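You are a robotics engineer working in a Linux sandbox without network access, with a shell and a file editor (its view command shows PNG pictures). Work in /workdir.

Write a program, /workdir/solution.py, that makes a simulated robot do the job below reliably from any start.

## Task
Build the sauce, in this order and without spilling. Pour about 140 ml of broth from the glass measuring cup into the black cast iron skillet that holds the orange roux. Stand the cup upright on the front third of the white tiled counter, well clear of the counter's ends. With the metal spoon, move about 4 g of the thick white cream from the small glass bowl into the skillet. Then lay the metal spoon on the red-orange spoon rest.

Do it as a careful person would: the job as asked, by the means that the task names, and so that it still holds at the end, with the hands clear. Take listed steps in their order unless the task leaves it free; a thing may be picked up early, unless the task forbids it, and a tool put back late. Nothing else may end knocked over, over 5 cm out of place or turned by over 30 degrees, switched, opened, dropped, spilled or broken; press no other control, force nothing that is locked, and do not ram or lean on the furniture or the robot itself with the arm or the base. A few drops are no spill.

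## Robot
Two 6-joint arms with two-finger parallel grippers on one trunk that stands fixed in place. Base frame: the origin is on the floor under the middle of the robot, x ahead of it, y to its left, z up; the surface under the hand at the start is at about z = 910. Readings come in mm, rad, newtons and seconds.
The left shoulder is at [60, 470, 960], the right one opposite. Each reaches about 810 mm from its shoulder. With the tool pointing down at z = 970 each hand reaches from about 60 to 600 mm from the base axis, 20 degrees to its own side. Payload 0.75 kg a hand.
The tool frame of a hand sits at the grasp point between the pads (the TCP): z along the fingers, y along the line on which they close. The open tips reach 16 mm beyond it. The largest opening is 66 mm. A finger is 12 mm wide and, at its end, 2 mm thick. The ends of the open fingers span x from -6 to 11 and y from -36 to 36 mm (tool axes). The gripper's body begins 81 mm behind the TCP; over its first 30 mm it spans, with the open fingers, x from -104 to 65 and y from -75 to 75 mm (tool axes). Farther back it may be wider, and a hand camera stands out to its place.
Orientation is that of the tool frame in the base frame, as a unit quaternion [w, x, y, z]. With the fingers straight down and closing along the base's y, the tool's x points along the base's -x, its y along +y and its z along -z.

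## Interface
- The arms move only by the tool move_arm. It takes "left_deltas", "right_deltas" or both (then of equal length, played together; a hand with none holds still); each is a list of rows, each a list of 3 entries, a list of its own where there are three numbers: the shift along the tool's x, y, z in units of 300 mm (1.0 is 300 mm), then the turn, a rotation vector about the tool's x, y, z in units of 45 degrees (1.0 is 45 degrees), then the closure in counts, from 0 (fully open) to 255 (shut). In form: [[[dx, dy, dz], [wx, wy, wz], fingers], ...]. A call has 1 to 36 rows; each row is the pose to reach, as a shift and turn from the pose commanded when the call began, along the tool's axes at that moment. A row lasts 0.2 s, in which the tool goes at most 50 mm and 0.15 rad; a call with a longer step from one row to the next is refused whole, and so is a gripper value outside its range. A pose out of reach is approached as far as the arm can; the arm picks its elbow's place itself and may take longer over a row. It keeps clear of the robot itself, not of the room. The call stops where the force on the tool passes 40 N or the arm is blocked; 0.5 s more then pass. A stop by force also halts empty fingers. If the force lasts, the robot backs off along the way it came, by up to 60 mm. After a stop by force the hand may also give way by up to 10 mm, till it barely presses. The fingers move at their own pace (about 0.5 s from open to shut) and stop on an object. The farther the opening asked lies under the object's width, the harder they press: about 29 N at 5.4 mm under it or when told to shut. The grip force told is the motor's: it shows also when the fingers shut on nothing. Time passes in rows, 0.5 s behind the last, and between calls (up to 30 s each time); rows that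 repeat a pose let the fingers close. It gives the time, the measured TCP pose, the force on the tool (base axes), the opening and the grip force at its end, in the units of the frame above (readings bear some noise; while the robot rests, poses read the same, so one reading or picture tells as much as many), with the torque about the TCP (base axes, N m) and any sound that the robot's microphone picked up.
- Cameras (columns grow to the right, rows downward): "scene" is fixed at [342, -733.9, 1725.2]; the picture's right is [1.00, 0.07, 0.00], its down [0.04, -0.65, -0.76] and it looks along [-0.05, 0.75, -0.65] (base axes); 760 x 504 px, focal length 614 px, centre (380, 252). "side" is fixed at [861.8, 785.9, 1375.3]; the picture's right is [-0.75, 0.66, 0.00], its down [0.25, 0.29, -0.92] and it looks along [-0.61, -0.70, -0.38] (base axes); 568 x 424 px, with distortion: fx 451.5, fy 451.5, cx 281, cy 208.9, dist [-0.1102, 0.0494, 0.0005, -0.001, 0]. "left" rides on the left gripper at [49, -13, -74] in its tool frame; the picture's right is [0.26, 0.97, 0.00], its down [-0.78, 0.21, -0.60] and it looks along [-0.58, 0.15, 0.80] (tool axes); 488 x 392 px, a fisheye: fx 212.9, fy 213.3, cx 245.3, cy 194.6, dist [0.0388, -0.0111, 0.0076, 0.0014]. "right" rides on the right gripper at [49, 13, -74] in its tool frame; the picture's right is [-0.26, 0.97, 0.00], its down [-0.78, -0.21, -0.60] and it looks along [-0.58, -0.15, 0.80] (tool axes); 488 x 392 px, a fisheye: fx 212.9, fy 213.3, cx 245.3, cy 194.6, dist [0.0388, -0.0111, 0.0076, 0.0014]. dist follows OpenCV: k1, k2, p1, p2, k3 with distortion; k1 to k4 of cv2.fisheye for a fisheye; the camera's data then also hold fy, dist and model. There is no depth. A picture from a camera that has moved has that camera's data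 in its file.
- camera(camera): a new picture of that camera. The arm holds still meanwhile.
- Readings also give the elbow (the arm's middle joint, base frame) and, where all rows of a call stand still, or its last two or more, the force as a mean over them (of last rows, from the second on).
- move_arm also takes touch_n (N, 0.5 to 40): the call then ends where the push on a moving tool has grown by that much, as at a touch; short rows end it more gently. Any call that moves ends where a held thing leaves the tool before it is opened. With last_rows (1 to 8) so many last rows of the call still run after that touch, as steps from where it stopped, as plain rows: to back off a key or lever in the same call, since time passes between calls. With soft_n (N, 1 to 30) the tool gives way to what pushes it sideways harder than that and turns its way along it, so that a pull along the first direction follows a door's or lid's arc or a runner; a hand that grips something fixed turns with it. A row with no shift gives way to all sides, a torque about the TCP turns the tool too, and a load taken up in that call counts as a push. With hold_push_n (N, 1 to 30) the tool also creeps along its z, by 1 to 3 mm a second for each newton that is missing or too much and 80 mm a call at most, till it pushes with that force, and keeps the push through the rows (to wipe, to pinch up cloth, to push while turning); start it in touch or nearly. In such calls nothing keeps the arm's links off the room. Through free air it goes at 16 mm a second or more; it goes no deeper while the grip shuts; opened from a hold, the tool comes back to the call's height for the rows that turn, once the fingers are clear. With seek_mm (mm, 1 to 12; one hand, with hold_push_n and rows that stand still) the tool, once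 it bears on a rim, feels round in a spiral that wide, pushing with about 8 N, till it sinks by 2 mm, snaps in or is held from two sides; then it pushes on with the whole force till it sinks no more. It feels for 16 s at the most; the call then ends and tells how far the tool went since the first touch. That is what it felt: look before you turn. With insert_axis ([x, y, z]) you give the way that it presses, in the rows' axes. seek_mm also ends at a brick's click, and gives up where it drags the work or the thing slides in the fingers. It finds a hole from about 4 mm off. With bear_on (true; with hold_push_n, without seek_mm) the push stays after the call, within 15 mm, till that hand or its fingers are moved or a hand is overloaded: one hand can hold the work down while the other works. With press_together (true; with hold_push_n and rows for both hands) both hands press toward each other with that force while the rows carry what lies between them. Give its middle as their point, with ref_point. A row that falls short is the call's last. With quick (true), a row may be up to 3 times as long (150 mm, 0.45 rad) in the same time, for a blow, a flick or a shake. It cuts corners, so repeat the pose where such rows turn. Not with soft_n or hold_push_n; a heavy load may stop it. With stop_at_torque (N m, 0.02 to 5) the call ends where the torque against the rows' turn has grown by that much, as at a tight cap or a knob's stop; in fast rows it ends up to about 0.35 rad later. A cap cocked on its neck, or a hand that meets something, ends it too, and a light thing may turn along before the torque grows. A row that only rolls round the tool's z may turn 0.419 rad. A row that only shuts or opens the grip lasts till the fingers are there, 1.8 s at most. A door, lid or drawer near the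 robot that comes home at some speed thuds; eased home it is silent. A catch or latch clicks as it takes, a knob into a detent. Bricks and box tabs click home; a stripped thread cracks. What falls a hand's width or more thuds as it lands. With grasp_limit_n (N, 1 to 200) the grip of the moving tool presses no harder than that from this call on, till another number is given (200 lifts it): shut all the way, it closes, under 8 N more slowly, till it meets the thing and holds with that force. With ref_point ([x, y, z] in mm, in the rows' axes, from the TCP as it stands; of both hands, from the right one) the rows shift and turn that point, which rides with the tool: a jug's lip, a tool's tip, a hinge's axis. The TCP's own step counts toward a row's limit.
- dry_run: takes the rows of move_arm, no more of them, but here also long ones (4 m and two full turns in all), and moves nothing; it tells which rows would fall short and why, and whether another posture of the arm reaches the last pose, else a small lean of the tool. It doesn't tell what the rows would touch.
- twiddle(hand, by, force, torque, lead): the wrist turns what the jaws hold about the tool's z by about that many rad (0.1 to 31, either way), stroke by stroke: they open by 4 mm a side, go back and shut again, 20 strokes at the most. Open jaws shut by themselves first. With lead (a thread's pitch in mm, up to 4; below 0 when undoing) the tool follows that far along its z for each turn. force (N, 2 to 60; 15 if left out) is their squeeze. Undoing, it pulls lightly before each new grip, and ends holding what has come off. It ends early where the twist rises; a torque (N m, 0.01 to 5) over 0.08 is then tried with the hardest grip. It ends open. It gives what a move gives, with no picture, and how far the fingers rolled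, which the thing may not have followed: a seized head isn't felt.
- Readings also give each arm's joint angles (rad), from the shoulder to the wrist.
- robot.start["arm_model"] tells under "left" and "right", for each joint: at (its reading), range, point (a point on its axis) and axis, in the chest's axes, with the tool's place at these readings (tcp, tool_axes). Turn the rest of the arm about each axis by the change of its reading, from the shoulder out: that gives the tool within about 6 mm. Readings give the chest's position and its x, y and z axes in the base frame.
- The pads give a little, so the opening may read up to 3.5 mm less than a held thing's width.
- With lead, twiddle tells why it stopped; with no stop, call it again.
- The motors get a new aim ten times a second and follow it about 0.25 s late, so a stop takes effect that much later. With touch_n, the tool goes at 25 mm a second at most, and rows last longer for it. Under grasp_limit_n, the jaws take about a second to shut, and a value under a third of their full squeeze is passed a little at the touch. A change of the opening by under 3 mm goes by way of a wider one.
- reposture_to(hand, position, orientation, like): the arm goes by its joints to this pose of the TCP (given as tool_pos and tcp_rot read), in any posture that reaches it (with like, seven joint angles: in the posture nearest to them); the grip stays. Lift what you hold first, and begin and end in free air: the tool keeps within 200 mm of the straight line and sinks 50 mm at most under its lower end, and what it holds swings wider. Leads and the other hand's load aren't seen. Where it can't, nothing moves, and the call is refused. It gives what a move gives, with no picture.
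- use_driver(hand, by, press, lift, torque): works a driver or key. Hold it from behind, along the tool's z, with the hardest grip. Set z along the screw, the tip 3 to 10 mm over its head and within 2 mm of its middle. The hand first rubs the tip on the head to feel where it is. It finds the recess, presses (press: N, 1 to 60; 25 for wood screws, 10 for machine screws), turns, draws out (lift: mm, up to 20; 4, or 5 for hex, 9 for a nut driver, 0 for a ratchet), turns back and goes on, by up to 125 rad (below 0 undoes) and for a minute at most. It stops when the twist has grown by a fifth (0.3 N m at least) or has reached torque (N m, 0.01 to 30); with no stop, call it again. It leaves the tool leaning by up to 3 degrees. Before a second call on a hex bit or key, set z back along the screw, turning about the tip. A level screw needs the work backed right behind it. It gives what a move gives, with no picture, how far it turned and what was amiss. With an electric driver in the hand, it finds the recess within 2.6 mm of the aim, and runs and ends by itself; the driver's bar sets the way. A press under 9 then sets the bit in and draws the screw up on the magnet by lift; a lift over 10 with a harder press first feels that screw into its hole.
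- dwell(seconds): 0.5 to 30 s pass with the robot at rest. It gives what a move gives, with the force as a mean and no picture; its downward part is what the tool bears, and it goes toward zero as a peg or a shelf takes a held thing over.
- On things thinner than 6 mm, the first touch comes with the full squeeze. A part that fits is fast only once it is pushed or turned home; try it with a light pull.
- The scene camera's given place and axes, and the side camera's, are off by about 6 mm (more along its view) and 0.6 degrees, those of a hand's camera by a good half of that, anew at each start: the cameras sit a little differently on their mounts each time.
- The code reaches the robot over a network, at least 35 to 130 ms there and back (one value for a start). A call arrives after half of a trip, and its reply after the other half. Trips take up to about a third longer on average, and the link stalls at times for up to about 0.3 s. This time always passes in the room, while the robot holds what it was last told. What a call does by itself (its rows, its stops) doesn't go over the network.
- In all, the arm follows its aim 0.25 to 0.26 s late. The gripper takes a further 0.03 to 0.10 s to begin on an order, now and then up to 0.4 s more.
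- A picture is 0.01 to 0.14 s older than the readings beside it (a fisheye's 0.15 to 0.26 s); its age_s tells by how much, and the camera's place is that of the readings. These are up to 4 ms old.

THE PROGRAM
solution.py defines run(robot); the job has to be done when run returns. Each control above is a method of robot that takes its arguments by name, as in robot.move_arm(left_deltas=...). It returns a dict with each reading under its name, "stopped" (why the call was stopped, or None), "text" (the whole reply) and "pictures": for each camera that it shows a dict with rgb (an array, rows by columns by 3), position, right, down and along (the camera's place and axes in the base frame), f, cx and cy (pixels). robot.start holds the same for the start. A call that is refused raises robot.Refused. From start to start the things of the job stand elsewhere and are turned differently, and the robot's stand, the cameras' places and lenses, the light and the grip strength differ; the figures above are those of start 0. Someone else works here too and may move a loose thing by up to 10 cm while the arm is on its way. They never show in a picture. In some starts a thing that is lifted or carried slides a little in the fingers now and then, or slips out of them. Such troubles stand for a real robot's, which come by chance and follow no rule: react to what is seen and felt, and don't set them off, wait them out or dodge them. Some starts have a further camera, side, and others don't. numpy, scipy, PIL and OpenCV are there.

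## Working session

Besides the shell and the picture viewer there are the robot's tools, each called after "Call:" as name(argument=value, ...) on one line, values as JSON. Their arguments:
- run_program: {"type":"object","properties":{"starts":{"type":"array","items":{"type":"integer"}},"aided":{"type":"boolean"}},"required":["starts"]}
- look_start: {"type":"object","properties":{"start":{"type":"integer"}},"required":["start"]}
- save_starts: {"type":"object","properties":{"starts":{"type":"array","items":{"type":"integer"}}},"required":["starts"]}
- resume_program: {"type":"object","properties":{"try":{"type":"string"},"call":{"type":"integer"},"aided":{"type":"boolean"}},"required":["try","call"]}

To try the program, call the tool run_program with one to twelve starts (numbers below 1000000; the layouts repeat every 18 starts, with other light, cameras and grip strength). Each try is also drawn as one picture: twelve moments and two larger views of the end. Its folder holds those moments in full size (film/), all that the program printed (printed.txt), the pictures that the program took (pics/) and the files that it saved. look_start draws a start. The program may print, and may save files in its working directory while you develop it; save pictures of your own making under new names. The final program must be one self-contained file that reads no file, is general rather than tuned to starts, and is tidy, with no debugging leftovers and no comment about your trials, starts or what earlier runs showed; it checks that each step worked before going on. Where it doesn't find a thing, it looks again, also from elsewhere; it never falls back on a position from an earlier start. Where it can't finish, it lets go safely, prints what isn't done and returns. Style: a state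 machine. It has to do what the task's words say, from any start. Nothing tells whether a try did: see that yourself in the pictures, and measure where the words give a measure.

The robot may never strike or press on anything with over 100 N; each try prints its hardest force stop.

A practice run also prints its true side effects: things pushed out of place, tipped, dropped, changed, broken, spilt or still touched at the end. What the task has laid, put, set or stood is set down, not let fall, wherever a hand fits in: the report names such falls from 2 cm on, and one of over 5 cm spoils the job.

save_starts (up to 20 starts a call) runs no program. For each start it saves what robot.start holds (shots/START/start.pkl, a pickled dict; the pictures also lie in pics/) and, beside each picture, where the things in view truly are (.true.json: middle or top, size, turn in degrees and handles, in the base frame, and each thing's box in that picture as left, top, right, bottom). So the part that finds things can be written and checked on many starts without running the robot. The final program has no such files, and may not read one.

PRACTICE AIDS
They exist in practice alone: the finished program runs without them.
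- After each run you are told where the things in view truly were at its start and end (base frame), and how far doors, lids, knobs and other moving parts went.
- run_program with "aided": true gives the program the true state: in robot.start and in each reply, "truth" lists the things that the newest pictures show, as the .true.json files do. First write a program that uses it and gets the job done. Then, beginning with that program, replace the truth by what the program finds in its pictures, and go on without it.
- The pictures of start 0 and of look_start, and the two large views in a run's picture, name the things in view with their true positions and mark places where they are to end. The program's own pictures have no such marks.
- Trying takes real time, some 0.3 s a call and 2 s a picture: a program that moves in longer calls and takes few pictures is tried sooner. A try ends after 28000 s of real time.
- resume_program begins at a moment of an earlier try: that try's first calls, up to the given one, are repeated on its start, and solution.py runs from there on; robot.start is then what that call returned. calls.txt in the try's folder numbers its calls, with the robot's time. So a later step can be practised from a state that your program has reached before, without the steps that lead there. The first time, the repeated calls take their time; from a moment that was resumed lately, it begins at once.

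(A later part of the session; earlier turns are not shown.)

Call:
run_program(starts=[26,30,21,10,14,22,18,2,15,12,25,27], aided=true)

```text
start 26: the program ran to its end; ended at 193 s after 134 calls; force stops 0; side effects: none; picture: runs/039_start26/film.png
truly, at the start (base frame, mm): measuring cup middle [370.0, -210.0, 959.0], turned -135.0 degrees; cast iron skillet middle [315.0, -35.0, 935.0], turned -135.0 degrees; front counter top [350.0, -120.0, 910.0], turned -90.0 degrees; spoon middle [255.0, 311.0, 919.0], turned 84.0 degrees; prep bowl middle [399.0, 310.0, 932.0], turned -18.0 degrees; spoon rest middle [342.0, 500.0, 917.0], turned -89.0 degrees; roasted chilli middle [546.0, -441.0, 938.0], turned -52.0 degrees; roasted chilli middle [543.0, -546.0, 938.0], turned 50.0 degrees; roasted chilli middle [616.0, -461.0, 939.0], turned -110.0 degrees; roasted chilli middle [609.0, -575.0, 938.0], turned 125.0 degrees; wooden board middle [615.0, -565.0, 919.0], turned -89.0 degrees; sausage half slice middle [656.0, 362.0, 935.0], turned -178.0 degrees; shrimp piece middle [670.0, 295.0, 936.0], turned 179.0 degrees; sausage slice middle [645.0, 427.0, 935.0], turned -23.0 degrees; shrimp piece middle [674.0, 242.0, 935.0], turned -102.0 degrees; shrimp piece middle [678.0, 278.0, 935.0], turned 176.0 degrees
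truly, at the end (base frame, mm): measuring cup middle [379.0, -206.0, 959.0], turned -126.0 degrees; cast iron skillet middle [315.0, -35.0, 935.0], turned -135.0 degrees; front counter top [350.0, -120.0, 910.0], turned -90.0 degrees; spoon middle [255.0, 311.0, 919.0], turned 84.0 degrees; prep bowl middle [399.0, 310.0, 932.0], turned -18.0 degrees; spoon rest middle [342.0, 500.0, 917.0], turned -89.0 degrees; roasted chilli middle [546.0, -441.0, 938.0], turned -52.0 degrees; cooker dial middle [668.0, -224.0, 977.0], turned to 0.0 degrees (shut 0.0, open 120.0); roasted chilli middle [616.0, -461.0, 939.0], turned -110.0 degrees; roasted chilli middle [543.0, -546.0, 938.0], turned 50.0 degrees; roasted chilli middle [684.0, -439.0, 936.0], turned -78.0 degrees; roasted chilli middle [609.0, -575.0, 938.0], turned 125.0 degrees; wooden board middle [615.0, -565.0, 919.0], turned -89.0 degrees; top drawer middle [455.0, 430.0, 780.0], slid to 0.0 (shut 0.0, open 475.0); sausage slice middle [645.0, 427.0, 935.0], turned -23.0 degrees; roasted chilli middle [678.0, -562.0, 937.0], turned 68.0 degrees
truly, parts that move: top drawer slides from 0 (shut) to 475 (open) mm: 0 at the start, 0 to 0 on the way, 0 at the end; cooker dial turns from 0 (shut) to 120 (open) degrees: 0 at the start, 0 to 0 on the way, 0 at the end
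pour: the controller broke the call off; the robot may have moved
while letting go: the right arm was stopped (out of reach)
survey: the measuring cup is not seen
survey: the skillet is not seen
survey: the skillet is not seen
find_cup: looking again on the right has not helped
survey: the skillet is not seen
survey: the skillet is not seen
survey: the skillet is not seen
find_cup: looking again on the right has not helped
Not done: the broth is not poured; the cup is not stood at the front of the counter; the cream is not in the skillet; the spoon is not on its rest.
wall 1820 began 22:23:24

start 30: the program ran to its end; ended at 189 s after 133 calls; force stops 0; side effects: none; picture: runs/039_start30/film.png
truly, at the start (base frame, mm): measuring cup middle [420.0, -160.0, 959.0], turned -135.0 degrees; cast iron skillet middle [365.0, 15.0, 935.0], turned -135.0 degrees; front counter top [400.0, -70.0, 910.0], turned -90.0 degrees; spoon middle [386.0, 420.0, 919.0], turned 165.0 degrees; prep bowl middle [430.0, 260.0, 932.0], turned -90.0 degrees; spoon rest middle [410.0, 535.0, 917.0], turned -90.0 degrees; roasted chilli middle [593.0, -496.0, 938.0], turned 50.0 degrees; roasted chilli middle [596.0, -391.0, 938.0], turned -52.0 degrees; roasted chilli middle [659.0, -525.0, 938.0], turned 125.0 degrees; roasted chilli middle [666.0, -411.0, 939.0], turned -110.0 degrees; wooden board middle [665.0, -515.0, 919.0], turned -89.0 degrees
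truly, at the end (base frame, mm): measuring cup middle [427.0, -158.0, 959.0], turned -126.0 degrees; cast iron skillet middle [365.0, 15.0, 935.0], turned -135.0 degrees; front counter top [400.0, -70.0, 910.0], turned -90.0 degrees; spoon middle [386.0, 420.0, 919.0], turned 165.0 degrees; prep bowl middle [430.0, 260.0, 932.0], turned -90.0 degrees; spoon rest middle [410.0, 535.0, 917.0], turned -90.0 degrees; roasted chilli middle [596.0, -391.0, 938.0], turned -52.0 degrees; roasted chilli middle [593.0, -496.0, 938.0], turned 50.0 degrees; roasted chilli middle [666.0, -411.0, 939.0], turned -110.0 degrees; cooker dial middle [718.0, -174.0, 977.0], turned to 0.0 degrees (shut 0.0, open 120.0); roasted chilli middle [659.0, -525.0, 938.0], turned 125.0 degrees; wooden board middle [665.0, -515.0, 919.0], turned -89.0 degrees; roasted chilli middle [734.0, -389.0, 936.0], turned -78.0 degrees; top drawer middle [505.0, 480.0, 780.0], slid to 0.0 (shut 0.0, open 475.0)
truly, parts that move: top drawer slides from 0 (shut) to 475 (open) mm: 0 at the start, 0 to 0 on the way, 0 at the end; cooker dial turns from 0 (shut) to 120 (open) degrees: 0 at the start, 0 to 0 on the way, 0 at the end
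pour: the controller broke the call off; the robot may have moved
while letting go: the right arm was stopped (out of reach)
survey: the skillet is not seen
survey: the skillet is not seen
survey: the skillet is not seen
find_cup: looking again on the right has not helped
survey: the skillet is not seen
survey: the skillet is not seen
survey: the skillet is not seen
find_cup: looking again on the right has not helped
Not done: the broth is not poured; the cup is not stood at the front of the counter; the cream is not in the skillet; the spoon is not on its rest.
wall 1792 began 22:23:21

start 21: the program ran to its end; ended at 267 s after 175 calls; force stops 0; side effects: none; picture: runs/039_start21/film.png
truly, at the start (base frame, mm): measuring cup middle [420.0, -260.0, 959.0], turned -135.0 degrees; cast iron skillet middle [365.0, -85.0, 935.0], turned -135.0 degrees; front counter top [400.0, -170.0, 910.0], turned -90.0 degrees; spoon middle [447.0, 331.0, 919.0], turned -166.0 degrees; prep bowl middle [430.0, 160.0, 932.0], turned -90.0 degrees; spoon rest middle [410.0, 435.0, 917.0], turned -90.0 degrees; roasted chilli middle [596.0, -491.0, 938.0], turned -52.0 degrees; roasted chilli middle [593.0, -596.0, 938.0], turned 50.0 degrees; roasted chilli middle [666.0, -511.0, 939.0], turned -110.0 degrees; roasted chilli middle [659.0, -625.0, 938.0], turned 125.0 degrees
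truly, at the end (base frame, mm): measuring cup middle [427.0, -252.0, 959.0], turned -137.0 degrees; cast iron skillet middle [365.0, -85.0, 935.0], turned -135.0 degrees; front counter top [400.0, -170.0, 910.0], turned -90.0 degrees; spoon middle [447.0, 331.0, 919.0], turned -166.0 degrees; prep bowl middle [430.0, 160.0, 932.0], turned -90.0 degrees; spoon rest middle [410.0, 435.0, 917.0], turned -90.0 degrees; cooker dial middle [718.0, -274.0, 977.0], turned to 0.0 degrees (shut 0.0, open 120.0); roasted chilli middle [596.0, -491.0, 938.0], turned -52.0 degrees; roasted chilli middle [666.0, -511.0, 939.0], turned -110.0 degrees; roasted chilli middle [593.0, -596.0, 938.0], turned 50.0 degrees; roasted chilli middle [734.0, -489.0, 936.0], turned -78.0 degrees; pasta bowl middle [764.0, -53.0, 945.0], turned -90.0 degrees
truly, parts that move: top drawer slides from 0 (shut) to 475 (open) mm: 0 at the start, 0 to 0 on the way, 0 at the end; stove oven dial turns from 0 (shut) to 260 (open) degrees: 0 at the start, 0 to 0 on the way, 0 at the end; cooker dial turns from 0 (shut) to 120 (open) degrees: 0 at the start, 0 to 0 on the way, 0 at the end
pour: the controller broke the call off; the robot may have moved
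while letting go: the right arm was stopped (out of reach)
check_cup: the measuring cup is not seen
check_cup: the measuring cup is not seen
check_cup: the measuring cup is not seen
check_cup: the measuring cup is not seen
check_pan: the skillet is not seen
check_cup: the measuring cup is not seen
Not done: the broth is not poured; the cup is not stood at the front of the counter; the cream is not in the skillet; the spoon is not on its rest.
wall 2010 began 22:23:24

start 10: the program ran to its end; ended at 187 s after 132 calls; force stops 0; side effects: none; picture: runs/039_start10/film.png
truly, at the start (base frame, mm): measuring cup middle [420.0, -260.0, 959.0], turned -135.0 degrees; cast iron skillet middle [365.0, -85.0, 935.0], turned -135.0 degrees; front counter top [400.0, -170.0, 910.0], turned -90.0 degrees; spoon middle [370.0, 313.0, 919.0], turned 169.0 degrees; prep bowl middle [430.0, 160.0, 932.0], turned -90.0 degrees; spoon rest middle [398.0, 423.0, 917.0], turned 87.0 degrees; roasted chilli middle [596.0, -491.0, 938.0], turned -52.0 degrees; roasted chilli middle [593.0, -596.0, 938.0], turned 50.0 degrees; roasted chilli middle [666.0, -511.0, 939.0], turned -110.0 degrees; roasted chilli middle [659.0, -625.0, 938.0], turned 125.0 degrees
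truly, at the end (base frame, mm): measuring cup middle [424.0, -255.0, 959.0], turned -137.0 degrees; cast iron skillet middle [365.0, -85.0, 935.0], turned -135.0 degrees; front counter top [400.0, -170.0, 910.0], turned -90.0 degrees; spoon middle [370.0, 313.0, 919.0], turned 169.0 degrees; prep bowl middle [430.0, 160.0, 932.0], turned -90.0 degrees; spoon rest middle [398.0, 423.0, 917.0], turned 87.0 degrees; roasted chilli middle [596.0, -491.0, 938.0], turned -52.0 degrees; cooker dial middle [718.0, -274.0, 977.0], turned to 0.0 degrees (shut 0.0, open 120.0); roasted chilli middle [666.0, -511.0, 939.0], turned -110.0 degrees; roasted chilli middle [593.0, -596.0, 938.0], turned 50.0 degrees
truly, parts that move: top drawer slides from 0 (shut) to 475 (open) mm: 0 at the start, 0 to 0 on the way, 0 at the end; stove oven dial turns from 0 (shut) to 260 (open) degrees: 0 at the start, 0 to 0 on the way, 0 at the end; cooker dial turns from 0 (shut) to 120 (open) degrees: 0 at the start, 0 to 0 on the way, 0 at the end
pour: the controller broke the call off; the robot may have moved
while letting go: the right arm was stopped (out of reach)
survey: the skillet is not seen
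survey: the skillet is not seen
survey: the skillet is not seen
find_cup: looking again on the right has not helped
survey: the skillet is not seen
survey: the skillet is not seen
survey: the measuring cup is not seen
find_cup: looking again on the right has not helped
Not done: the broth is not poured; the cup is not stood at the front of the counter; the cream is not in the skillet; the spoon is not on its rest.
wall 1710 began 22:26:23

start 14: the program ran to its end; ended at 204 s after 142 calls; force stops 3, the hardest at 47 N; side effects: spilled 138 ml or g; something was spilt; picture: runs/039_start14/film.png
truly, at the start (base frame, mm): measuring cup middle [420.0, -210.0, 959.0], turned -135.0 degrees; cast iron skillet middle [365.0, -35.0, 935.0], turned -135.0 degrees; front counter top [400.0, -120.0, 910.0], turned -90.0 degrees; spoon middle [443.0, 355.0, 919.0], turned -23.0 degrees; prep bowl middle [430.0, 210.0, 932.0], turned -90.0 degrees; spoon rest middle [410.0, 485.0, 917.0], turned -90.0 degrees; roasted chilli middle [596.0, -441.0, 938.0], turned -52.0 degrees; roasted chilli middle [593.0, -546.0, 938.0], turned 50.0 degrees; roasted chilli middle [666.0, -461.0, 939.0], turned -110.0 degrees; roasted chilli middle [659.0, -575.0, 938.0], turned 125.0 degrees; wooden board middle [665.0, -565.0, 919.0], turned -89.0 degrees
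truly, at the end (base frame, mm): measuring cup middle [374.0, -190.0, 959.0], turned -76.0 degrees; cast iron skillet middle [365.0, -35.0, 935.0], turned -135.0 degrees; front counter top [400.0, -120.0, 910.0], turned -90.0 degrees; spoon middle [443.0, 355.0, 919.0], turned -23.0 degrees; prep bowl middle [430.0, 210.0, 932.0], turned -90.0 degrees; spoon rest middle [410.0, 485.0, 917.0], turned -90.0 degrees; roasted chilli middle [596.0, -441.0, 938.0], turned -52.0 degrees; roasted chilli middle [593.0, -546.0, 938.0], turned 50.0 degrees; roasted chilli middle [666.0, -461.0, 939.0], turned -110.0 degrees; cooker dial middle [718.0, -224.0, 977.0], turned to 0.0 degrees (shut 0.0, open 120.0); roasted chilli middle [734.0, -439.0, 936.0], turned -78.0 degrees; roasted chilli middle [659.0, -575.0, 938.0], turned 125.0 degrees; top drawer middle [505.0, 430.0, 780.0], slid to 0.0 (shut 0.0, open 475.0); wooden board middle [665.0, -565.0, 919.0], turned -89.0 degrees
truly, parts that move: top drawer slides from 0 (shut) to 475 (open) mm: 0 at the start, 0 to 0 on the way, 0 at the end; cooker dial turns from 0 (shut) to 120 (open) degrees: 0 at the start, 0 to 0 on the way, 0 at the end
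pour: the controller broke the call off; the robot may have moved
while letting go: the right arm was stopped (out of reach)
while letting go: the right arm was stopped (stopped in row 3 (right hand): the force on the tool passed its limit at 45 N (the readings are from after the stop); the commanded pose is now the measured one)
while letting go: the right arm was stopped (stopped in row 2 (right hand): the force on the tool passed its limit at 47 N (the readings are from after the stop); the commanded pose is now the measured one)
survey: the skillet is not seen
survey: the skillet is not seen
survey: the skillet is not seen
find_cup: looking again on the right has not helped
while letting go: the right arm was stopped (stopped in row 3 (right hand): the force on the tool passed its limit at 44 N (the readings are from after the stop); the commanded pose is now the measured one)
survey: the skillet is not seen
survey: the skillet is not seen
survey: the skillet is not seen
find_cup: looking again on the right has not helped
Not done: the broth is not poured; the cup is not stood at the front of the counter; the cream is not in the skillet; the spoon is not on its rest.
wall 2229 began 22:24:38

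start 22: the program ran to its end; ended at 225 s after 154 calls; force stops 8, the hardest at 54 N; side effects: broth cup tipped; spilled 141 ml or g; broth cup is still touched; something was spilt; picture: runs/039_start22/film.png
truly, at the start (base frame, mm): measuring cup middle [370.0, -210.0, 959.0], turned -135.0 degrees; cast iron skillet middle [315.0, -35.0, 935.0], turned -135.0 degrees; front counter top [350.0, -120.0, 910.0], turned -90.0 degrees; spoon middle [297.0, 334.0, 919.0], turned 4.0 degrees; prep bowl middle [380.0, 210.0, 932.0], turned -90.0 degrees; spoon rest middle [385.0, 520.0, 917.0], turned 137.0 degrees; roasted chilli middle [546.0, -441.0, 938.0], turned -52.0 degrees; roasted chilli middle [543.0, -546.0, 938.0], turned 50.0 degrees; roasted chilli middle [616.0, -461.0, 939.0], turned -110.0 degrees; roasted chilli middle [609.0, -575.0, 938.0], turned 125.0 degrees; wooden board middle [615.0, -565.0, 919.0], turned -89.0 degrees; top drawer middle [455.0, 430.0, 780.0], slid to 0.0 (shut 0.0, open 475.0); roasted chilli middle [684.0, -439.0, 936.0], turned -78.0 degrees; sausage half slice middle [656.0, 362.0, 935.0], turned -178.0 degrees; roasted chilli middle [678.0, -562.0, 937.0], turned 68.0 degrees; sausage slice middle [645.0, 427.0, 935.0], turned -23.0 degrees
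truly, at the end (base frame, mm): measuring cup middle [369.0, -209.0, 977.0], turned -113.0 degrees; cast iron skillet middle [315.0, -35.0, 935.0], turned -135.0 degrees; front counter top [350.0, -120.0, 910.0], turned -90.0 degrees; spoon middle [297.0, 334.0, 919.0], turned 4.0 degrees; prep bowl middle [380.0, 210.0, 932.0], turned -90.0 degrees; spoon rest middle [385.0, 520.0, 917.0], turned 137.0 degrees; roasted chilli middle [546.0, -441.0, 938.0], turned -52.0 degrees; cooker dial middle [668.0, -224.0, 977.0], turned to 0.0 degrees (shut 0.0, open 120.0); roasted chilli middle [684.0, -439.0, 936.0], turned -78.0 degrees; top drawer middle [455.0, 430.0, 780.0], slid to 0.0 (shut 0.0, open 475.0); wooden board middle [615.0, -565.0, 919.0], turned -89.0 degrees; pasta bowl middle [714.0, -3.0, 945.0], turned -90.0 degrees; pasta bowl middle [714.0, -3.0, 933.0], turned -90.0 degrees; sausage slice middle [645.0, 427.0, 935.0], turned -23.0 degrees
truly, parts that move: top drawer slides from 0 (shut) to 475 (open) mm: 0 at the start, 0 to 0 on the way, 0 at the end; cooker dial turns from 0 (shut) to 120 (open) degrees: 0 at the start, 0 to 0 on the way, 0 at the end
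pour: the controller broke the call off; the robot may have moved
while letting go: the right arm was stopped (out of reach)
while letting go: the right arm was stopped (stopped in row 3 (right hand): the force on the tool passed its limit at 48 N (the readings are from after the stop); the commanded pose is now the measured one)
while letting go: the right arm was stopped (stopped in row 2 (right hand): the force on the tool passed its limit at 54 N (the readings are from after the stop); the commanded pose is now the measured one)
survey: the skillet is not seen
survey: the skillet is not seen
survey: the skillet is not seen
find_cup: looking again on the right has not helped
while letting go: the right arm was stopped (stopped in row 2 (right hand): the force on the tool passed its limit at 51 N (the readings are from after the stop); the commanded pose is now the measured one)
while letting go: the right arm was stopped (stopped in row 2 (right hand): the force on the tool passed its limit at 50 N (the readings are from after the stop); the commanded pose is now the measured one)
while letting go: the right arm was stopped (stopped in row 2 (right hand): the force on the tool passed its limit at 49 N (the readings are from after the stop); the commanded pose is now the measured one)
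survey: the measuring cup is not seen
survey: the measuring cup is not seen
survey: the skillet is not seen
find_cup: looking again on the right has not helped
while letting go: the right arm was stopped (stopped in row 2 (right hand): the force on the tool passed its limit at 52 N (the readings are from after the stop); the commanded pose is now the measured one)
while letting go: the right arm was stopped (stopped in row 2 (right hand): the force on the tool passed its limit at 43 N (the readings are from after the stop); the commanded pose is now the measured one)
while letting go: the right arm was stopped (stopped in row 3 (right hand): the force on the tool passed its limit at 44 N (the readings are from after the stop); the commanded pose is now the measured one)
Not done: the broth is not poured; the cup is not stood at the front of the counter; the cream is not in the skillet; the spoon is not on its rest.
wall 2301 began 22:26:23

start 18: the program ran to its end; ended at 184 s after 132 calls; force stops 1, the hardest at 40 N; side effects: none; picture: runs/039_start18/film.png
truly, at the start (base frame, mm): measuring cup middle [370.0, -210.0, 959.0], turned -135.0 degrees; cast iron skillet middle [315.0, -35.0, 935.0], turned -135.0 degrees; front counter top [350.0, -120.0, 910.0], turned -90.0 degrees; spoon middle [343.0, 369.0, 919.0], turned 171.0 degrees; prep bowl middle [380.0, 210.0, 932.0], turned -90.0 degrees; spoon rest middle [360.0, 485.0, 917.0], turned -90.0 degrees; roasted chilli middle [546.0, -441.0, 938.0], turned -52.0 degrees; roasted chilli middle [543.0, -546.0, 938.0], turned 50.0 degrees; roasted chilli middle [616.0, -461.0, 939.0], turned -110.0 degrees; roasted chilli middle [609.0, -575.0, 938.0], turned 125.0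 degrees; wooden board middle [615.0, -565.0, 919.0], turned -89.0 degrees; roasted chilli middle [684.0, -439.0, 936.0], turned -78.0 degrees; roasted chilli middle [678.0, -562.0, 937.0], turned 68.0 degrees
truly, at the end (base frame, mm): measuring cup middle [376.0, -208.0, 959.0], turned -125.0 degrees; cast iron skillet middle [315.0, -35.0, 935.0], turned -135.0 degrees; front counter top [350.0, -120.0, 910.0], turned -90.0 degrees; spoon middle [343.0, 369.0, 919.0], turned 171.0 degrees; prep bowl middle [380.0, 210.0, 932.0], turned -90.0 degrees; spoon rest middle [360.0, 485.0, 917.0], turned -90.0 degrees; roasted chilli middle [546.0, -441.0, 938.0], turned -52.0 degrees; cooker dial middle [668.0, -224.0, 977.0], turned to 0.0 degrees (shut 0.0, open 120.0); roasted chilli middle [616.0, -461.0, 939.0], turned -110.0 degrees; roasted chilli middle [543.0, -546.0, 938.0], turned 50.0 degrees; roasted chilli middle [684.0, -439.0, 936.0], turned -78.0 degrees; roasted chilli middle [609.0, -575.0, 938.0], turned 125.0 degrees; wooden board middle [615.0, -565.0, 919.0], turned -89.0 degrees; top drawer middle [455.0, 430.0, 780.0], slid to 0.0 (shut 0.0, open 475.0); roasted chilli middle [678.0, -562.0, 937.0], turned 68.0 degrees; sausage slice middle [645.0, 427.0, 935.0], turned -23.0 degrees
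truly, parts that move: top drawer slides from 0 (shut) to 475 (open) mm: 0 at the start, 0 to 0 on the way, 0 at the end; cooker dial turns from 0 (shut) to 120 (open) degrees: 0 at the start, 0 to 0 on the way, 0 at the end
pour: the controller broke the call off; the robot may have moved
while letting go: the right arm was stopped (stopped in row 3 (right hand): the force on the tool passed its limit at 40 N (the readings are from after the stop); the commanded pose is now the measured one)
survey: the skillet is not seen
survey: the skillet is not seen
survey: the skillet is not seen
find_cup: looking again on the right has not helped
survey: the skillet is not seen
survey: the skillet is not seen
survey: the skillet is not seen
find_cup: looking again on the right has not helped
Not done: the broth is not poured; the cup is not stood at the front of the counter; the cream is not in the skillet; the spoon is not on its rest.
wall 1730 began 22:26:05

start 2: the program ran to its end; ended at 200 s after 133 calls; force stops 0; side effects: none; picture: runs/039_start2/film.png
truly, at the start (base frame, mm): measuring cup middle [370.0, -160.0, 959.0], turned -135.0 degrees; cast iron skillet middle [315.0, 15.0, 935.0], turned -135.0 degrees; front counter top [350.0, -70.0, 910.0], turned -90.0 degrees; spoon middle [340.0, 390.0, 919.0], turned -90.0 degrees; prep bowl middle [380.0, 260.0, 932.0], turned -90.0 degrees; spoon rest middle [423.0, 471.0, 917.0], turned -1.0 degrees; roasted chilli middle [543.0, -496.0, 938.0], turned 50.0 degrees; roasted chilli middle [546.0, -391.0, 938.0], turned -52.0 degrees; roasted chilli middle [609.0, -525.0, 938.0], turned 125.0 degrees; roasted chilli middle [616.0, -411.0, 939.0], turned -110.0 degrees; wooden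 board middle [615.0, -515.0, 919.0], turned -89.0 degrees; roasted chilli middle [678.0, -512.0, 937.0], turned 68.0 degrees; shrimp piece middle [670.0, 345.0, 936.0], turned 179.0 degrees; shrimp piece middle [674.0, 292.0, 935.0], turned -102.0 degrees; sausage half slice middle [656.0, 412.0, 935.0], turned -178.0 degrees
truly, at the end (base frame, mm): measuring cup middle [375.0, -148.0, 959.0], turned -147.0 degrees; cast iron skillet middle [315.0, 15.0, 935.0], turned -135.0 degrees; front counter top [350.0, -70.0, 910.0], turned -90.0 degrees; spoon middle [340.0, 390.0, 919.0], turned -90.0 degrees; prep bowl middle [380.0, 260.0, 932.0], turned -90.0 degrees; spoon rest middle [423.0, 471.0, 917.0], turned -1.0 degrees; roasted chilli middle [546.0, -391.0, 938.0], turned -52.0 degrees; roasted chilli middle [543.0, -496.0, 938.0], turned 50.0 degrees; roasted chilli middle [616.0, -411.0, 939.0], turned -110.0 degrees; cooker dial middle [668.0, -174.0, 977.0], turned to 0.0 degrees (shut 0.0, open 120.0); roasted chilli middle [609.0, -525.0, 938.0], turned 125.0 degrees; roasted chilli middle [684.0, -389.0, 936.0], turned -78.0 degrees; wooden board middle [615.0, -515.0, 919.0], turned -89.0 degrees; roasted chilli middle [678.0, -512.0, 937.0], turned 68.0 degrees; top drawer middle [455.0, 480.0, 780.0], slid to 0.0 (shut 0.0, open 475.0); sausage slice middle [645.0, 477.0, 935.0], turned -23.0 degrees
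truly, parts that move: top drawer slides from 0 (shut) to 475 (open) mm: 0 at the start, 0 to 0 on the way, 0 at the end; cooker dial turns from 0 (shut) to 120 (open) degrees: 0 at the start, 0 to 0 on the way, 0 at the end
pour: the controller broke the call off; the robot may have moved
while letting go: the right arm was stopped (out of reach)
survey: the skillet is not seen
survey: the skillet is not seen
survey: the skillet is not seen
find_cup: looking again on the right has not helped
survey: the skillet is not seen
survey: the skillet is not seen
survey: the skillet is not seen
find_cup: looking again on the right has not helped
Not done: the broth is not poured; the cup is not stood at the front of the counter; the cream is not in the skillet; the spoon is not on its rest.
wall 1757 began 22:26:23

start 15: the program ran to its end; ended at 192 s after 133 calls; force stops 0; side effects: none; picture: runs/039_start15/film.png
truly, at the start (base frame, mm): measuring cup middle [370.0, -210.0, 959.0], turned -135.0 degrees; cast iron skillet middle [315.0, -35.0, 935.0], turned -135.0 degrees; front counter top [350.0, -120.0, 910.0], turned -90.0 degrees; spoon middle [375.0, 319.0, 919.0], turned 6.0 degrees; prep bowl middle [380.0, 210.0, 932.0], turned -90.0 degrees; spoon rest middle [378.0, 474.0, 917.0], turned 90.0 degrees; roasted chilli middle [546.0, -441.0, 938.0], turned -52.0 degrees; roasted chilli middle [543.0, -546.0, 938.0], turned 50.0 degrees; roasted chilli middle [616.0, -461.0, 939.0], turned -110.0 degrees; roasted chilli middle [609.0, -575.0, 938.0], turned 125.0 degrees; wooden board middle [615.0, -565.0, 919.0], turned -89.0 degrees; sausage half slice middle [656.0, 362.0, 935.0], turned -178.0 degrees; shrimp piece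 middle [670.0, 295.0, 936.0], turned 179.0 degrees; sausage slice middle [645.0, 427.0, 935.0], turned -23.0 degrees; shrimp piece middle [674.0, 242.0, 935.0], turned -102.0 degrees; top drawer middle [455.0, 430.0, 780.0], slid to 0.0 (shut 0.0, open 475.0)
truly, at the end (base frame, mm): measuring cup middle [379.0, -202.0, 959.0], turned -125.0 degrees; cast iron skillet middle [315.0, -35.0, 935.0], turned -135.0 degrees; front counter top [350.0, -120.0, 910.0], turned -90.0 degrees; spoon middle [375.0, 319.0, 919.0], turned 6.0 degrees; prep bowl middle [380.0, 210.0, 932.0], turned -90.0 degrees; spoon rest middle [378.0, 474.0, 917.0], turned 90.0 degrees; roasted chilli middle [546.0, -441.0, 938.0], turned -52.0 degrees; cooker dial middle [668.0, -224.0, 977.0], turned to 0.0 degrees (shut 0.0, open 120.0); roasted chilli middle [616.0, -461.0, 939.0], turned -110.0 degrees; roasted chilli middle [543.0, -546.0, 938.0], turned 50.0 degrees; roasted chilli middle [684.0, -439.0, 936.0], turned -78.0 degrees; roasted chilli middle [609.0, -575.0, 938.0], turned 125.0 degrees; wooden board middle [615.0, -565.0, 919.0], turned -89.0 degrees; top drawer middle [455.0, 430.0, 780.0], slid to 0.0 (shut 0.0, open 475.0); sausage slice middle [645.0, 427.0, 935.0], turned -23.0 degrees; roasted chilli middle [678.0, -562.0, 937.0], turned 68.0 degrees
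truly, parts that move: top drawer slides from 0 (shut) to 475 (open) mm: 0 at the start, 0 to 0 on the way, 0 at the end; cooker dial turns from 0 (shut) to 120 (open) degrees: 0 at the start, 0 to 0 on the way, 0 at the end
pour: the controller broke the call off; the robot may have moved
while letting go: the right arm was stopped (out of reach)
survey: the skillet is not seen
survey: the skillet is not seen
survey: the skillet is not seen
find_cup: looking again on the right has not helped
survey: the skillet is not seen
survey: the skillet is not seen
survey: the skillet is not seen
find_cup: looking again on the right has not helped
Not done: the broth is not poured; the cup is not stood at the front of the counter; the cream is not in the skillet; the spoon is not on its rest.
wall 1783 began 22:24:36

start 12: the program ran to its end; ended at 197 s after 134 calls; force stops 0; side effects: none; picture: runs/039_start12/film.png
truly, at the start (base frame, mm): measuring cup middle [420.0, -160.0, 959.0], turned -135.0 degrees; cast iron skillet middle [365.0, 15.0, 935.0], turned -135.0 degrees; front counter top [400.0, -70.0, 910.0], turned -90.0 degrees; spoon middle [386.0, 420.0, 919.0], turned 165.0 degrees; prep bowl middle [430.0, 260.0, 932.0], turned -90.0 degrees; spoon rest middle [410.0, 535.0, 917.0], turned -90.0 degrees; roasted chilli middle [593.0, -496.0, 938.0], turned 50.0 degrees; roasted chilli middle [596.0, -391.0, 938.0], turned -52.0 degrees; roasted chilli middle [659.0, -525.0, 938.0], turned 125.0 degrees; roasted chilli middle [666.0, -411.0, 939.0], turned -110.0 degrees; wooden board middle [665.0, -515.0, 919.0], turned -89.0 degrees; top drawer middle [505.0, 480.0, 780.0], slid to 0.0 (shut 0.0, open 475.0)
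truly, at the end (base frame, mm): measuring cup middle [429.0, -155.0, 959.0], turned -125.0 degrees; cast iron skillet middle [365.0, 15.0, 935.0], turned -135.0 degrees; front counter top [400.0, -70.0, 910.0], turned -90.0 degrees; spoon middle [386.0, 420.0, 919.0], turned 165.0 degrees; prep bowl middle [430.0, 260.0, 932.0], turned -90.0 degrees; spoon rest middle [410.0, 535.0, 917.0], turned -90.0 degrees; roasted chilli middle [596.0, -391.0, 938.0], turned -52.0 degrees; roasted chilli middle [593.0, -496.0, 938.0], turned 50.0 degrees; roasted chilli middle [666.0, -411.0, 939.0], turned -110.0 degrees; cooker dial middle [718.0, -174.0, 977.0], turned to 0.0 degrees (shut 0.0, open 120.0); roasted chilli middle [659.0, -525.0, 938.0], turned 125.0 degrees; wooden board middle [665.0, -515.0, 919.0], turned -89.0 degrees; roasted chilli middle [734.0, -389.0, 936.0], turned -78.0 degrees; top drawer middle [505.0, 480.0, 780.0], slid to 0.0 (shut 0.0, open 475.0)
truly, parts that move: top drawer slides from 0 (shut) to 475 (open) mm: 0 at the start, 0 to 0 on the way, 0 at the end; cooker dial turns from 0 (shut) to 120 (open) degrees: 0 at the start, 0 to 0 on the way, 0 at the end
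pour: the controller broke the call off; the robot may have moved
while letting go: the right arm was stopped (out of reach)
survey: the measuring cup is not seen
survey: the skillet is not seen
survey: the measuring cup is not seen
find_cup: looking again on the right has not helped
survey: the measuring cup is not seen
survey: the skillet is not seen
survey: the measuring cup is not seen
find_cup: looking again on the right has not helped
Not done: the broth is not poured; the cup is not stood at the front of the counter; the cream is not in the skillet; the spoon is not on its rest.
wall 1772 began 22:24:39

start 25: the program ran to its end; ended at 195 s after 132 calls; force stops 0; side effects: none; picture: runs/039_start25/film.png
truly, at the start (base frame, mm): measuring cup middle [370.0, -210.0, 959.0], turned -135.0 degrees; cast iron skillet middle [315.0, -35.0, 935.0], turned -135.0 degrees; front counter top [350.0, -120.0, 910.0], turned -90.0 degrees; spoon middle [365.0, 367.0, 919.0], turned 167.0 degrees; prep bowl middle [380.0, 210.0, 932.0], turned -90.0 degrees; spoon rest middle [360.0, 485.0, 917.0], turned -90.0 degrees; roasted chilli middle [546.0, -441.0, 938.0], turned -52.0 degrees; roasted chilli middle [543.0, -546.0, 938.0], turned 50.0 degrees; roasted chilli middle [616.0, -461.0, 939.0], turned -110.0 degrees; roasted chilli middle [609.0, -575.0, 938.0], turned 125.0 degrees; wooden board middle [615.0, -565.0, 919.0], turned -89.0 degrees; roasted chilli middle [684.0, -439.0, 936.0], turned -78.0 degrees; roasted chilli middle [678.0, -562.0, 937.0], turned 68.0 degrees
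truly, at the end (base frame, mm): measuring cup middle [379.0, -203.0, 959.0], turned -127.0 degrees; cast iron skillet middle [315.0, -35.0, 935.0], turned -135.0 degrees; front counter top [350.0, -120.0, 910.0], turned -90.0 degrees; spoon middle [365.0, 367.0, 919.0], turned 167.0 degrees; prep bowl middle [380.0, 210.0, 932.0], turned -90.0 degrees; spoon rest middle [360.0, 485.0, 917.0], turned -90.0 degrees; roasted chilli middle [546.0, -441.0, 938.0], turned -52.0 degrees; cooker dial middle [668.0, -224.0, 977.0], turned to 0.0 degrees (shut 0.0, open 120.0); roasted chilli middle [616.0, -461.0, 939.0], turned -110.0 degrees; roasted chilli middle [543.0, -546.0, 938.0], turned 50.0 degrees; roasted chilli middle [684.0, -439.0, 936.0], turned -78.0 degrees; roasted chilli middle [609.0, -575.0, 938.0], turned 125.0 degrees; wooden board middle [615.0, -565.0, 919.0], turned -89.0 degrees; top drawer middle [455.0, 430.0, 780.0], slid to 0.0 (shut 0.0, open 475.0); sausage slice middle [645.0, 427.0, 935.0], turned -23.0 degrees; roasted chilli middle [678.0, -562.0, 937.0], turned 68.0 degrees
truly, parts that move: top drawer slides from 0 (shut) to 475 (open) mm: 0 at the start, 0 to 0 on the way, 0 at the end; cooker dial turns from 0 (shut) to 120 (open) degrees: 0 at the start, 0 to 0 on the way, 0 at the end
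pour: the controller broke the call off; the robot may have moved
while letting go: the right arm was stopped (out of reach)
survey: the skillet is not seen
survey: the skillet is not seen
survey: the skillet is not seen
find_cup: looking again on the right has not helped
survey: the skillet is not seen
survey: the skillet is not seen
survey: the skillet is not seen
find_cup: looking again on the right has not helped
Not done: the broth is not poured; the cup is not stood at the front of the counter; the cream is not in the skillet; the spoon is not on its rest.
wall 1847 began 22:23:24

start 27: the program ran to its end; ended at 204 s after 138 calls; force stops 0; side effects: none; picture: runs/039_start27/film.png
truly, at the start (base frame, mm): measuring cup middle [370.0, -160.0, 959.0], turned -135.0 degrees; cast iron skillet middle [315.0, 15.0, 935.0], turned -135.0 degrees; front counter top [350.0, -70.0, 910.0], turned -90.0 degrees; spoon middle [319.0, 386.0, 919.0], turned -162.0 degrees; prep bowl middle [380.0, 260.0, 932.0], turned -90.0 degrees; spoon rest middle [370.0, 557.0, 917.0], turned 128.0 degrees; roasted chilli middle [543.0, -496.0, 938.0], turned 50.0 degrees; roasted chilli middle [546.0, -391.0, 938.0], turned -52.0 degrees; sausage slice middle [645.0, 477.0, 935.0], turned -23.0 degrees; roasted chilli middle [609.0, -525.0, 938.0], turned 125.0 degrees; roasted chilli middle [616.0, -411.0, 939.0], turned -110.0 degrees; sausage half slice middle [656.0, 412.0, 935.0], turned -178.0 degrees; sausage half slice middle [661.0, 456.0, 934.0], turned 100.0 degrees; wooden board middle [615.0, -515.0, 919.0], turned -89.0 degrees; sausage slice middle [672.0, 495.0, 934.0], turned 44.0 degrees; sausage slice middle [679.0, 499.0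, 941.0], turned -156.0 degrees
truly, at the end (base frame, mm): measuring cup middle [394.0, -154.0, 959.0], turned -148.0 degrees; cast iron skillet middle [315.0, 15.0, 935.0], turned -135.0 degrees; front counter top [350.0, -70.0, 910.0], turned -90.0 degrees; spoon middle [319.0, 386.0, 919.0], turned -162.0 degrees; prep bowl middle [380.0, 260.0, 932.0], turned -90.0 degrees; spoon rest middle [370.0, 557.0, 917.0], turned 128.0 degrees; roasted chilli middle [546.0, -391.0, 938.0], turned -52.0 degrees; roasted chilli middle [543.0, -496.0, 938.0], turned 50.0 degrees; roasted chilli middle [616.0, -411.0, 939.0], turned -110.0 degrees; cooker dial middle [668.0, -174.0, 977.0], turned to 0.0 degrees (shut 0.0, open 120.0); roasted chilli middle [609.0, -525.0, 938.0], turned 125.0 degrees; roasted chilli middle [684.0, -389.0, 936.0], turned -78.0 degrees; wooden board middle [615.0, -515.0, 919.0], turned -89.0 degrees; top drawer middle [455.0, 480.0, 780.0], slid to 0.0 (shut 0.0, open 475.0); sausage slice middle [645.0, 477.0, 935.0], turned -23.0 degrees
truly, parts that move: cooker dial turns from 0 (shut) to 120 (open) degrees: 0 at the start, 0 to 0 on the way, 0 at the end; top drawer slides from 0 (shut) to 475 (open) mm: 0 at the start, 0 to 0 on the way, 0 at the end
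pour: the controller broke the call off; the robot may have moved
while letting go: the right arm was stopped (out of reach)
while letting go: row 1 steps farther than a row can; nothing moved
survey: the skillet is not seen
survey: the skillet is not seen
survey: the skillet is not seen
find_cup: looking again on the right has not helped
survey: the skillet is not seen
survey: the skillet is not seen
survey: the skillet is not seen
find_cup: looking again on the right has not helped
Not done: the broth is not poured; the cup is not stood at the front of the counter; the cream is not in the skillet; the spoon is not on its rest.
wall 1905 began 22:24:38
```

```bash
cd /workdir; for s in 26 14 2; do echo == $s; grep -n -B6 -A8 "broke the call" runs/039_start$s/debug.txt | cut -c1-260; done; ls runs/039_start26; tail -n +55 runs/039_start26/calls.txt | head -30 | cut -c1-220
```

```text
== 26
52-   #45 t=71.7 w6 r pour.bring_cup_over_pan aim [ 308.4 -117.4 1029.3] err [-0.9 -0.2  1.1] rot [-0.1 -0.3 -0. ] F [-10.1, -12.3, -12.0] w 4.3 q [ 0.85 -0.09  1.89  0.32  0.8   2.57] ([328.0, -77.0, 1030.0], -108.0, 1, 980.0)
53-   [pic 19 call 46 left pour.bring_cup_over_pan.watch_pan] ([255.0, 311.0, 919.0], 84.0, 0, 910.0)
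54-pan shift [ 2.   -0.08  0.  ]
55-   #47 t=74.9 w61 r pour.tip_cup aim [ 306.8 -127.1 1053.8] err [ 0.6  2.2 -0.1] rot [0.3 0.1 0.5] F [-10.9, -14.3, -15.3] w 4.3 q [0.91 0.07 1.52 0.08 1.35 2.79] ([327.0, -87.0, 1037.0], -108.0, 22, 968.0)
56-   [pic 20 call 48 right pour.watch_cup] ([327.0, -87.0, 1037.0], -108.0, 22, 968.0)
57-watch 0.5 4.3 [-45.8   0.2  35.8] 21.48 0.27 73.19 73.24
58:>>> pour: the controller broke the call off; the robot may have moved
59-   # 49 ['right hand out of reach, approached as far as the arm can: row 2 (row 2: joint 5 at its end (1 is at the shoulder); short by 4.0 mm and 0.07 rad)']
60->>> while letting go: the right arm was stopped (out of reach)
61-   #50 t=87.9 w258 r let_go.put_cup_down.tip_cup aim [ 310.  -117.3 1021.2] err [1.9 1.6 3.6] rot [ 1.2  0.3 -0.2] F [11.0, 13.5, -1.5] w 4.3 q [ 0.85 -0.07  1.91  0.33  0.78  2.56] ([333.0, -75.0, 1025.0], -108.0, 0, 975.0)
62-   #51 t=90.3 w13 r let_go.put_cup_down.carry_cup aim [ 345.  -240.8 1036. ] err [ 1.2 -0.5  1. ] rot [ 0.1 -0.3  0.6] F [13.3, 8.4, -3.2] w 4.3 q [ 0.56 -0.31  2.09  0.3   0.82  2.61] ([378.0, -207.0, 1036.0], -125.0, 1, 986.0)
63-   #52 t=91.9 w4 r let_go.put_cup_down.carry_cup aim [ 345.1 -240.8  986. ] err [-1.9  1.8  5.2] rot [ 0.8 -0.1 -0.1] F [-0.8, 0.9, 3.3] w 4.3 q [ 0.56 -0.26  2.22  0.36  0.65  2.52] ([375.0, -205.0, 991.0], -126.0, 0, 942.0)
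64-   [pic 21 call 53 right let_go.put_cup_down.watch_cup] ([375.0, -205.0, 991.0], -126.0, 0, 942.0)
65-watch 0.35 4.3 [-46.13   0.03  35.35] -0.61 0.38 73.19 73.71
66-   #54 t=93.6 w4 r let_go.put_cup_down.carry_cup aim [ 345.1 -240.9  968. ] err [-0.1 -0.5  0.4] rot [ 0.3 -0.4 -0.1] F [0.0, 1.5, 3.7] w 4.3 q [ 0.56 -0.23  2.26  0.4   0.59  2.48] ([377.0, -208.0, 968.0], -126.0, 1, 918.0)
== 14
50-   #43 t=70.2 w10 r pour.bring_cup_over_pan aim [ 343.3 -140.8 1035.5] err [-1.5 -0.   1.6] rot [-0.1 -0.6  0.2] F [-8.3, -8.3, -7.9] w 4.4 q [ 0.75 -0.08  1.86  0.32  0.83  2.56] ([360.0, -100.0, 1032.0], -113.0, 1, 983.0)
51-   [pic 19 call 44 left pour.bring_cup_over_pan.watch_pan] ([443.0, 355.0, 919.0], -23.0, 0, 910.0)
52-pan shift [1.21 0.3  0.  ]
53-   #45 t=73.3 w43 r pour.tip_cup aim [ 340.9 -148.5 1060.2] err [0.4 1.3 0.2] rot [ 0.2 -0.1 -0.4] F [-11.6, -12.3, -14.9] w 4.4 q [0.82 0.1  1.47 0.08 1.38 2.77] ([359.0, -111.0, 1040.0], -113.0, 22, 970.0)
54-   [pic 20 call 46 right pour.watch_cup] ([359.0, -111.0, 1040.0], -113.0, 22, 970.0)
55-watch 0.71 4.4 [-44.26   0.34  38.62] 23.46 1.74 72.81 72.48
56:>>> pour: the controller broke the call off; the robot may have moved
57-   # 47 ['right hand out of reach, approached as far as the arm can: row 2 (row 2: joint 5 at its end (1 is at the shoulder); short by 4.0 mm and 0.07 rad)']
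58->>> while letting go: the right arm was stopped (out of reach)
59-   #48 t=84.7 w236 r let_go.put_cup_down.tip_cup aim [ 344.9 -139.1 1025.7] err [ 0.7 -1.   3.1] rot [ 0.8 -0.2  0.1] F [13.1, 11.5, -2.7] w 4.6 q [ 0.74 -0.07  1.9   0.37  0.77  2.5 ] ([364.0, -99.0, 1022.0], -112.0, 2, 971.0)
60-   #49 t=86.9 w34 r let_go.put_cup_down.carry_cup aim [ 398.6 -237.6 1038.5] err [0.8 0.5 1.1] rot [-0.1  0.2  0.3] F [14.2, 8.0, -4.9] w 4.9 q [ 0.49 -0.17  1.96  0.31  0.79  2.6 ] ([419.0, -216.0, 999.0], -131.0, 43, 919.0)
61-   #50 t=88.5 w39 r let_go.put_cup_down.carry_cup aim [ 398.7 -237.5  988.5] err [ 3.   4.4 26.3] rot [ 2.5 -3.1 -0.5] F [2.2, -1.9, 25.4] w 4.9 q [ 0.49 -0.12  2.08  0.38  0.63  2.51] ([423.0, -210.0, 976.0], -132.0, 39, 897.0)
62-   [pic 21 call 51 right let_go.put_cup_down.watch_cup] ([423.0, -210.0, 976.0], -132.0, 39, 897.0)
63-watch 0.0 4.9 [-44.19   0.65  38.81] -3.77 1.93 72.81 71.25
64-   # 52 ['stops so far: 1, the hardest at 45 N', 'stopped in row 3 (right hand): the force on the tool passed its limit at 45 N (the readings are from after the stop); the commanded pose is now the measured one']
== 2
51-   #44 t=77.3 w15 r pour.bring_cup_over_pan aim [ 228.1  -71.4 1036.8] err [-2.9 -1.5 -1.2] rot [0.2 0.4 0.2] F [-3.0, -13.4, -10.9] w 4.3 q [ 1.3  -0.08  1.86 -0.38  0.85 -2.46] ([259.0, -41.0, 1031.0], -131.0, 0, 981.0)
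52-   [pic 19 call 45 left pour.bring_cup_over_pan.watch_pan] ([340.0, 390.0, 919.0], -90.0, 0, 910.0)
53-pan shift [ 1.02  0.4  -0.  ]
54-   #46 t=80.4 w41 r pour.tip_cup aim [ 222.7  -78.1 1060.7] err [-1.   1.5  1.8] rot [ 0.1 -0.4  0.4] F [-6.2, -15.0, -13.7] w 4.3 q [ 1.23  0.08  1.49 -0.12  1.37 -2.7 ] ([255.0, -46.0, 1041.0], -131.0, 21, 972.0)
55-   [pic 20 call 47 right pour.watch_cup] ([255.0, -46.0, 1041.0], -131.0, 21, 972.0)
56-watch 0.69 4.3 [-43.83  -1.07  37.4 ] 22.98 2.81 73.77 73.51
57:>>> pour: the controller broke the call off; the robot may have moved
58-   # 48 ['right hand out of reach, approached as far as the arm can: row 3 (row 3: joint 5 at its end (1 is at the shoulder); short by 9.0 mm and 0.14 rad)']
59->>> while letting go: the right arm was stopped (out of reach)
60-   #49 t=92.8 w186 r let_go.put_cup_down.tip_cup aim [ 230.4  -69.4 1027.9] err [ 1.7 -0.5  3.6] rot [ 0.9  0.8 -0.6] F [5.5, 16.0, -2.6] w 4.3 q [ 1.3  -0.08  1.9  -0.43  0.78 -2.41] ([266.0, -38.0, 1028.0], -132.0, 2, 976.0)
61-   #50 t=95.3 w13 r let_go.put_cup_down.carry_cup aim [ 333.4 -172.7 1037. ] err [-0.7  0.8  0.2] rot [ 0.5 -0.   0.2] F [8.4, 13.8, -2.7] w 4.3 q [ 0.96 -0.19  2.   -0.38  0.78 -2.5 ] ([373.0, -152.0, 1034.0], -147.0, 2, 983.0)
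62-   #51 t=97.0 w4 r let_go.put_cup_down.carry_cup aim [ 333.4 -172.7  987. ] err [ 0.  -1.3  4.3] rot [ 0.4 -0.  -0.1] F [0.7, 0.8, 2.7] w 4.3 q [ 0.96 -0.14  2.12 -0.46  0.62 -2.39] ([373.0, -154.0, 988.0], -148.0, 2, 937.0)
63-   [pic 21 call 52 right let_go.put_cup_down.watch_cup] ([373.0, -154.0, 988.0], -148.0, 2, 937.0)
64-watch 0.14 4.3 [-44.29  -0.76  37.17] 0.23 3.31 73.77 73.1
65-   #53 t=98.6 w5 r let_go.put_cup_down.carry_cup aim [ 333.3 -172.7  969. ] err [-0.8  1.7  2.3] rot [ 0.1 -0.2  0.1] F [0.8, -0.8, 2.3] w 4.3 q [ 0.96 -0.11  2.15 -0.5   0.56 -2.34] ([371.0, -151.0, 967.0], -147.0, 2, 917.0)
cal.pkl
calls.txt
debug.txt
film
film.png
log.pkl
pics
printed.txt
solution.py
start.pkl
55 95.4 s move_arm
56 96.8 s move_arm
57 98.4 s move_arm
58 99.8 s move_arm
59 101.4 s move_arm
60 104.6 s move_arm
61 108.1 s move_arm
62 108.1 s camera
63 110.1 s move_arm
64 110.2 s camera
65 112.0 s move_arm
66 112.1 s camera
67 114.1 s move_arm
68 114.2 s camera
69 117.0 s move_arm
70 117.1 s camera
71 119.3 s move_arm
72 119.3 s camera
73 122.8 s move_arm
74 122.9 s camera
75 124.9 s move_arm
76 125.0 s camera
77 126.8 s move_arm
78 126.8 s camera
79 128.8 s move_arm
80 128.9 s camera
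81 131.7 s move_arm
82 131.8 s camera
83 134.0 s move_arm
84 134.1 s camera
```

```bash
cd /workdir; grep -l "broke the call" runs/*/printed.txt | wc -l; grep -l "broke the call" runs/*/printed.txt | head -20; diff src_v2/b_arm.py src/b_arm.py; diff <(sed -n '/def poured/,/the cream$/p' src_v2/g_job.py) <(sed -n '/def poured/,/the cream$/p' src/g_job.py)
```

```text
12
runs/039_start10/printed.txt
runs/039_start12/printed.txt
runs/039_start14/printed.txt
runs/039_start15/printed.txt
runs/039_start18/printed.txt
runs/039_start2/printed.txt
runs/039_start21/printed.txt
runs/039_start22/printed.txt
runs/039_start25/printed.txt
runs/039_start26/printed.txt
runs/039_start27/printed.txt
runs/039_start30/printed.txt
4c4
< OPEN, AJAR, SHUT = 0, 130, 255
---
> OPEN, AJAR, NARROW, SHUT = 0, 130, 170, 255
8a9,10
> NARROW_HAND = np.array([FINGERTIP + [across * (6 + 0.35 * back), side * (14 + 0.7 * back), -back]
>                         for back in range(0, 71, 5) for across in (-1, 0, 1) for side in (-1, 0, 1)])
181a184,195
> 
>     def raised(self, pose, height):
>         """A pose that much higher, with the fingers turned toward straight down as far as the reach needs."""
>         lean = np.cross(UP, pose.rot[:, 2])
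>         poses = [Pose(pose.pos + max(height, 0) * UP, turn(share * lean) @ pose.rot) for share in (0, 0.5, 1)]
>         return next((each for each in poses if self.solve(each, 0.05) is not None), poses[0])
> 
>     def lift(self, z, **options):
>         """Goes up to a height over the counter."""
>         height = COUNTER_Z + z - self.goal().pos[2]
>         if height > 1:
>             self.go(self.raised(self.goal(), height), **options)
```

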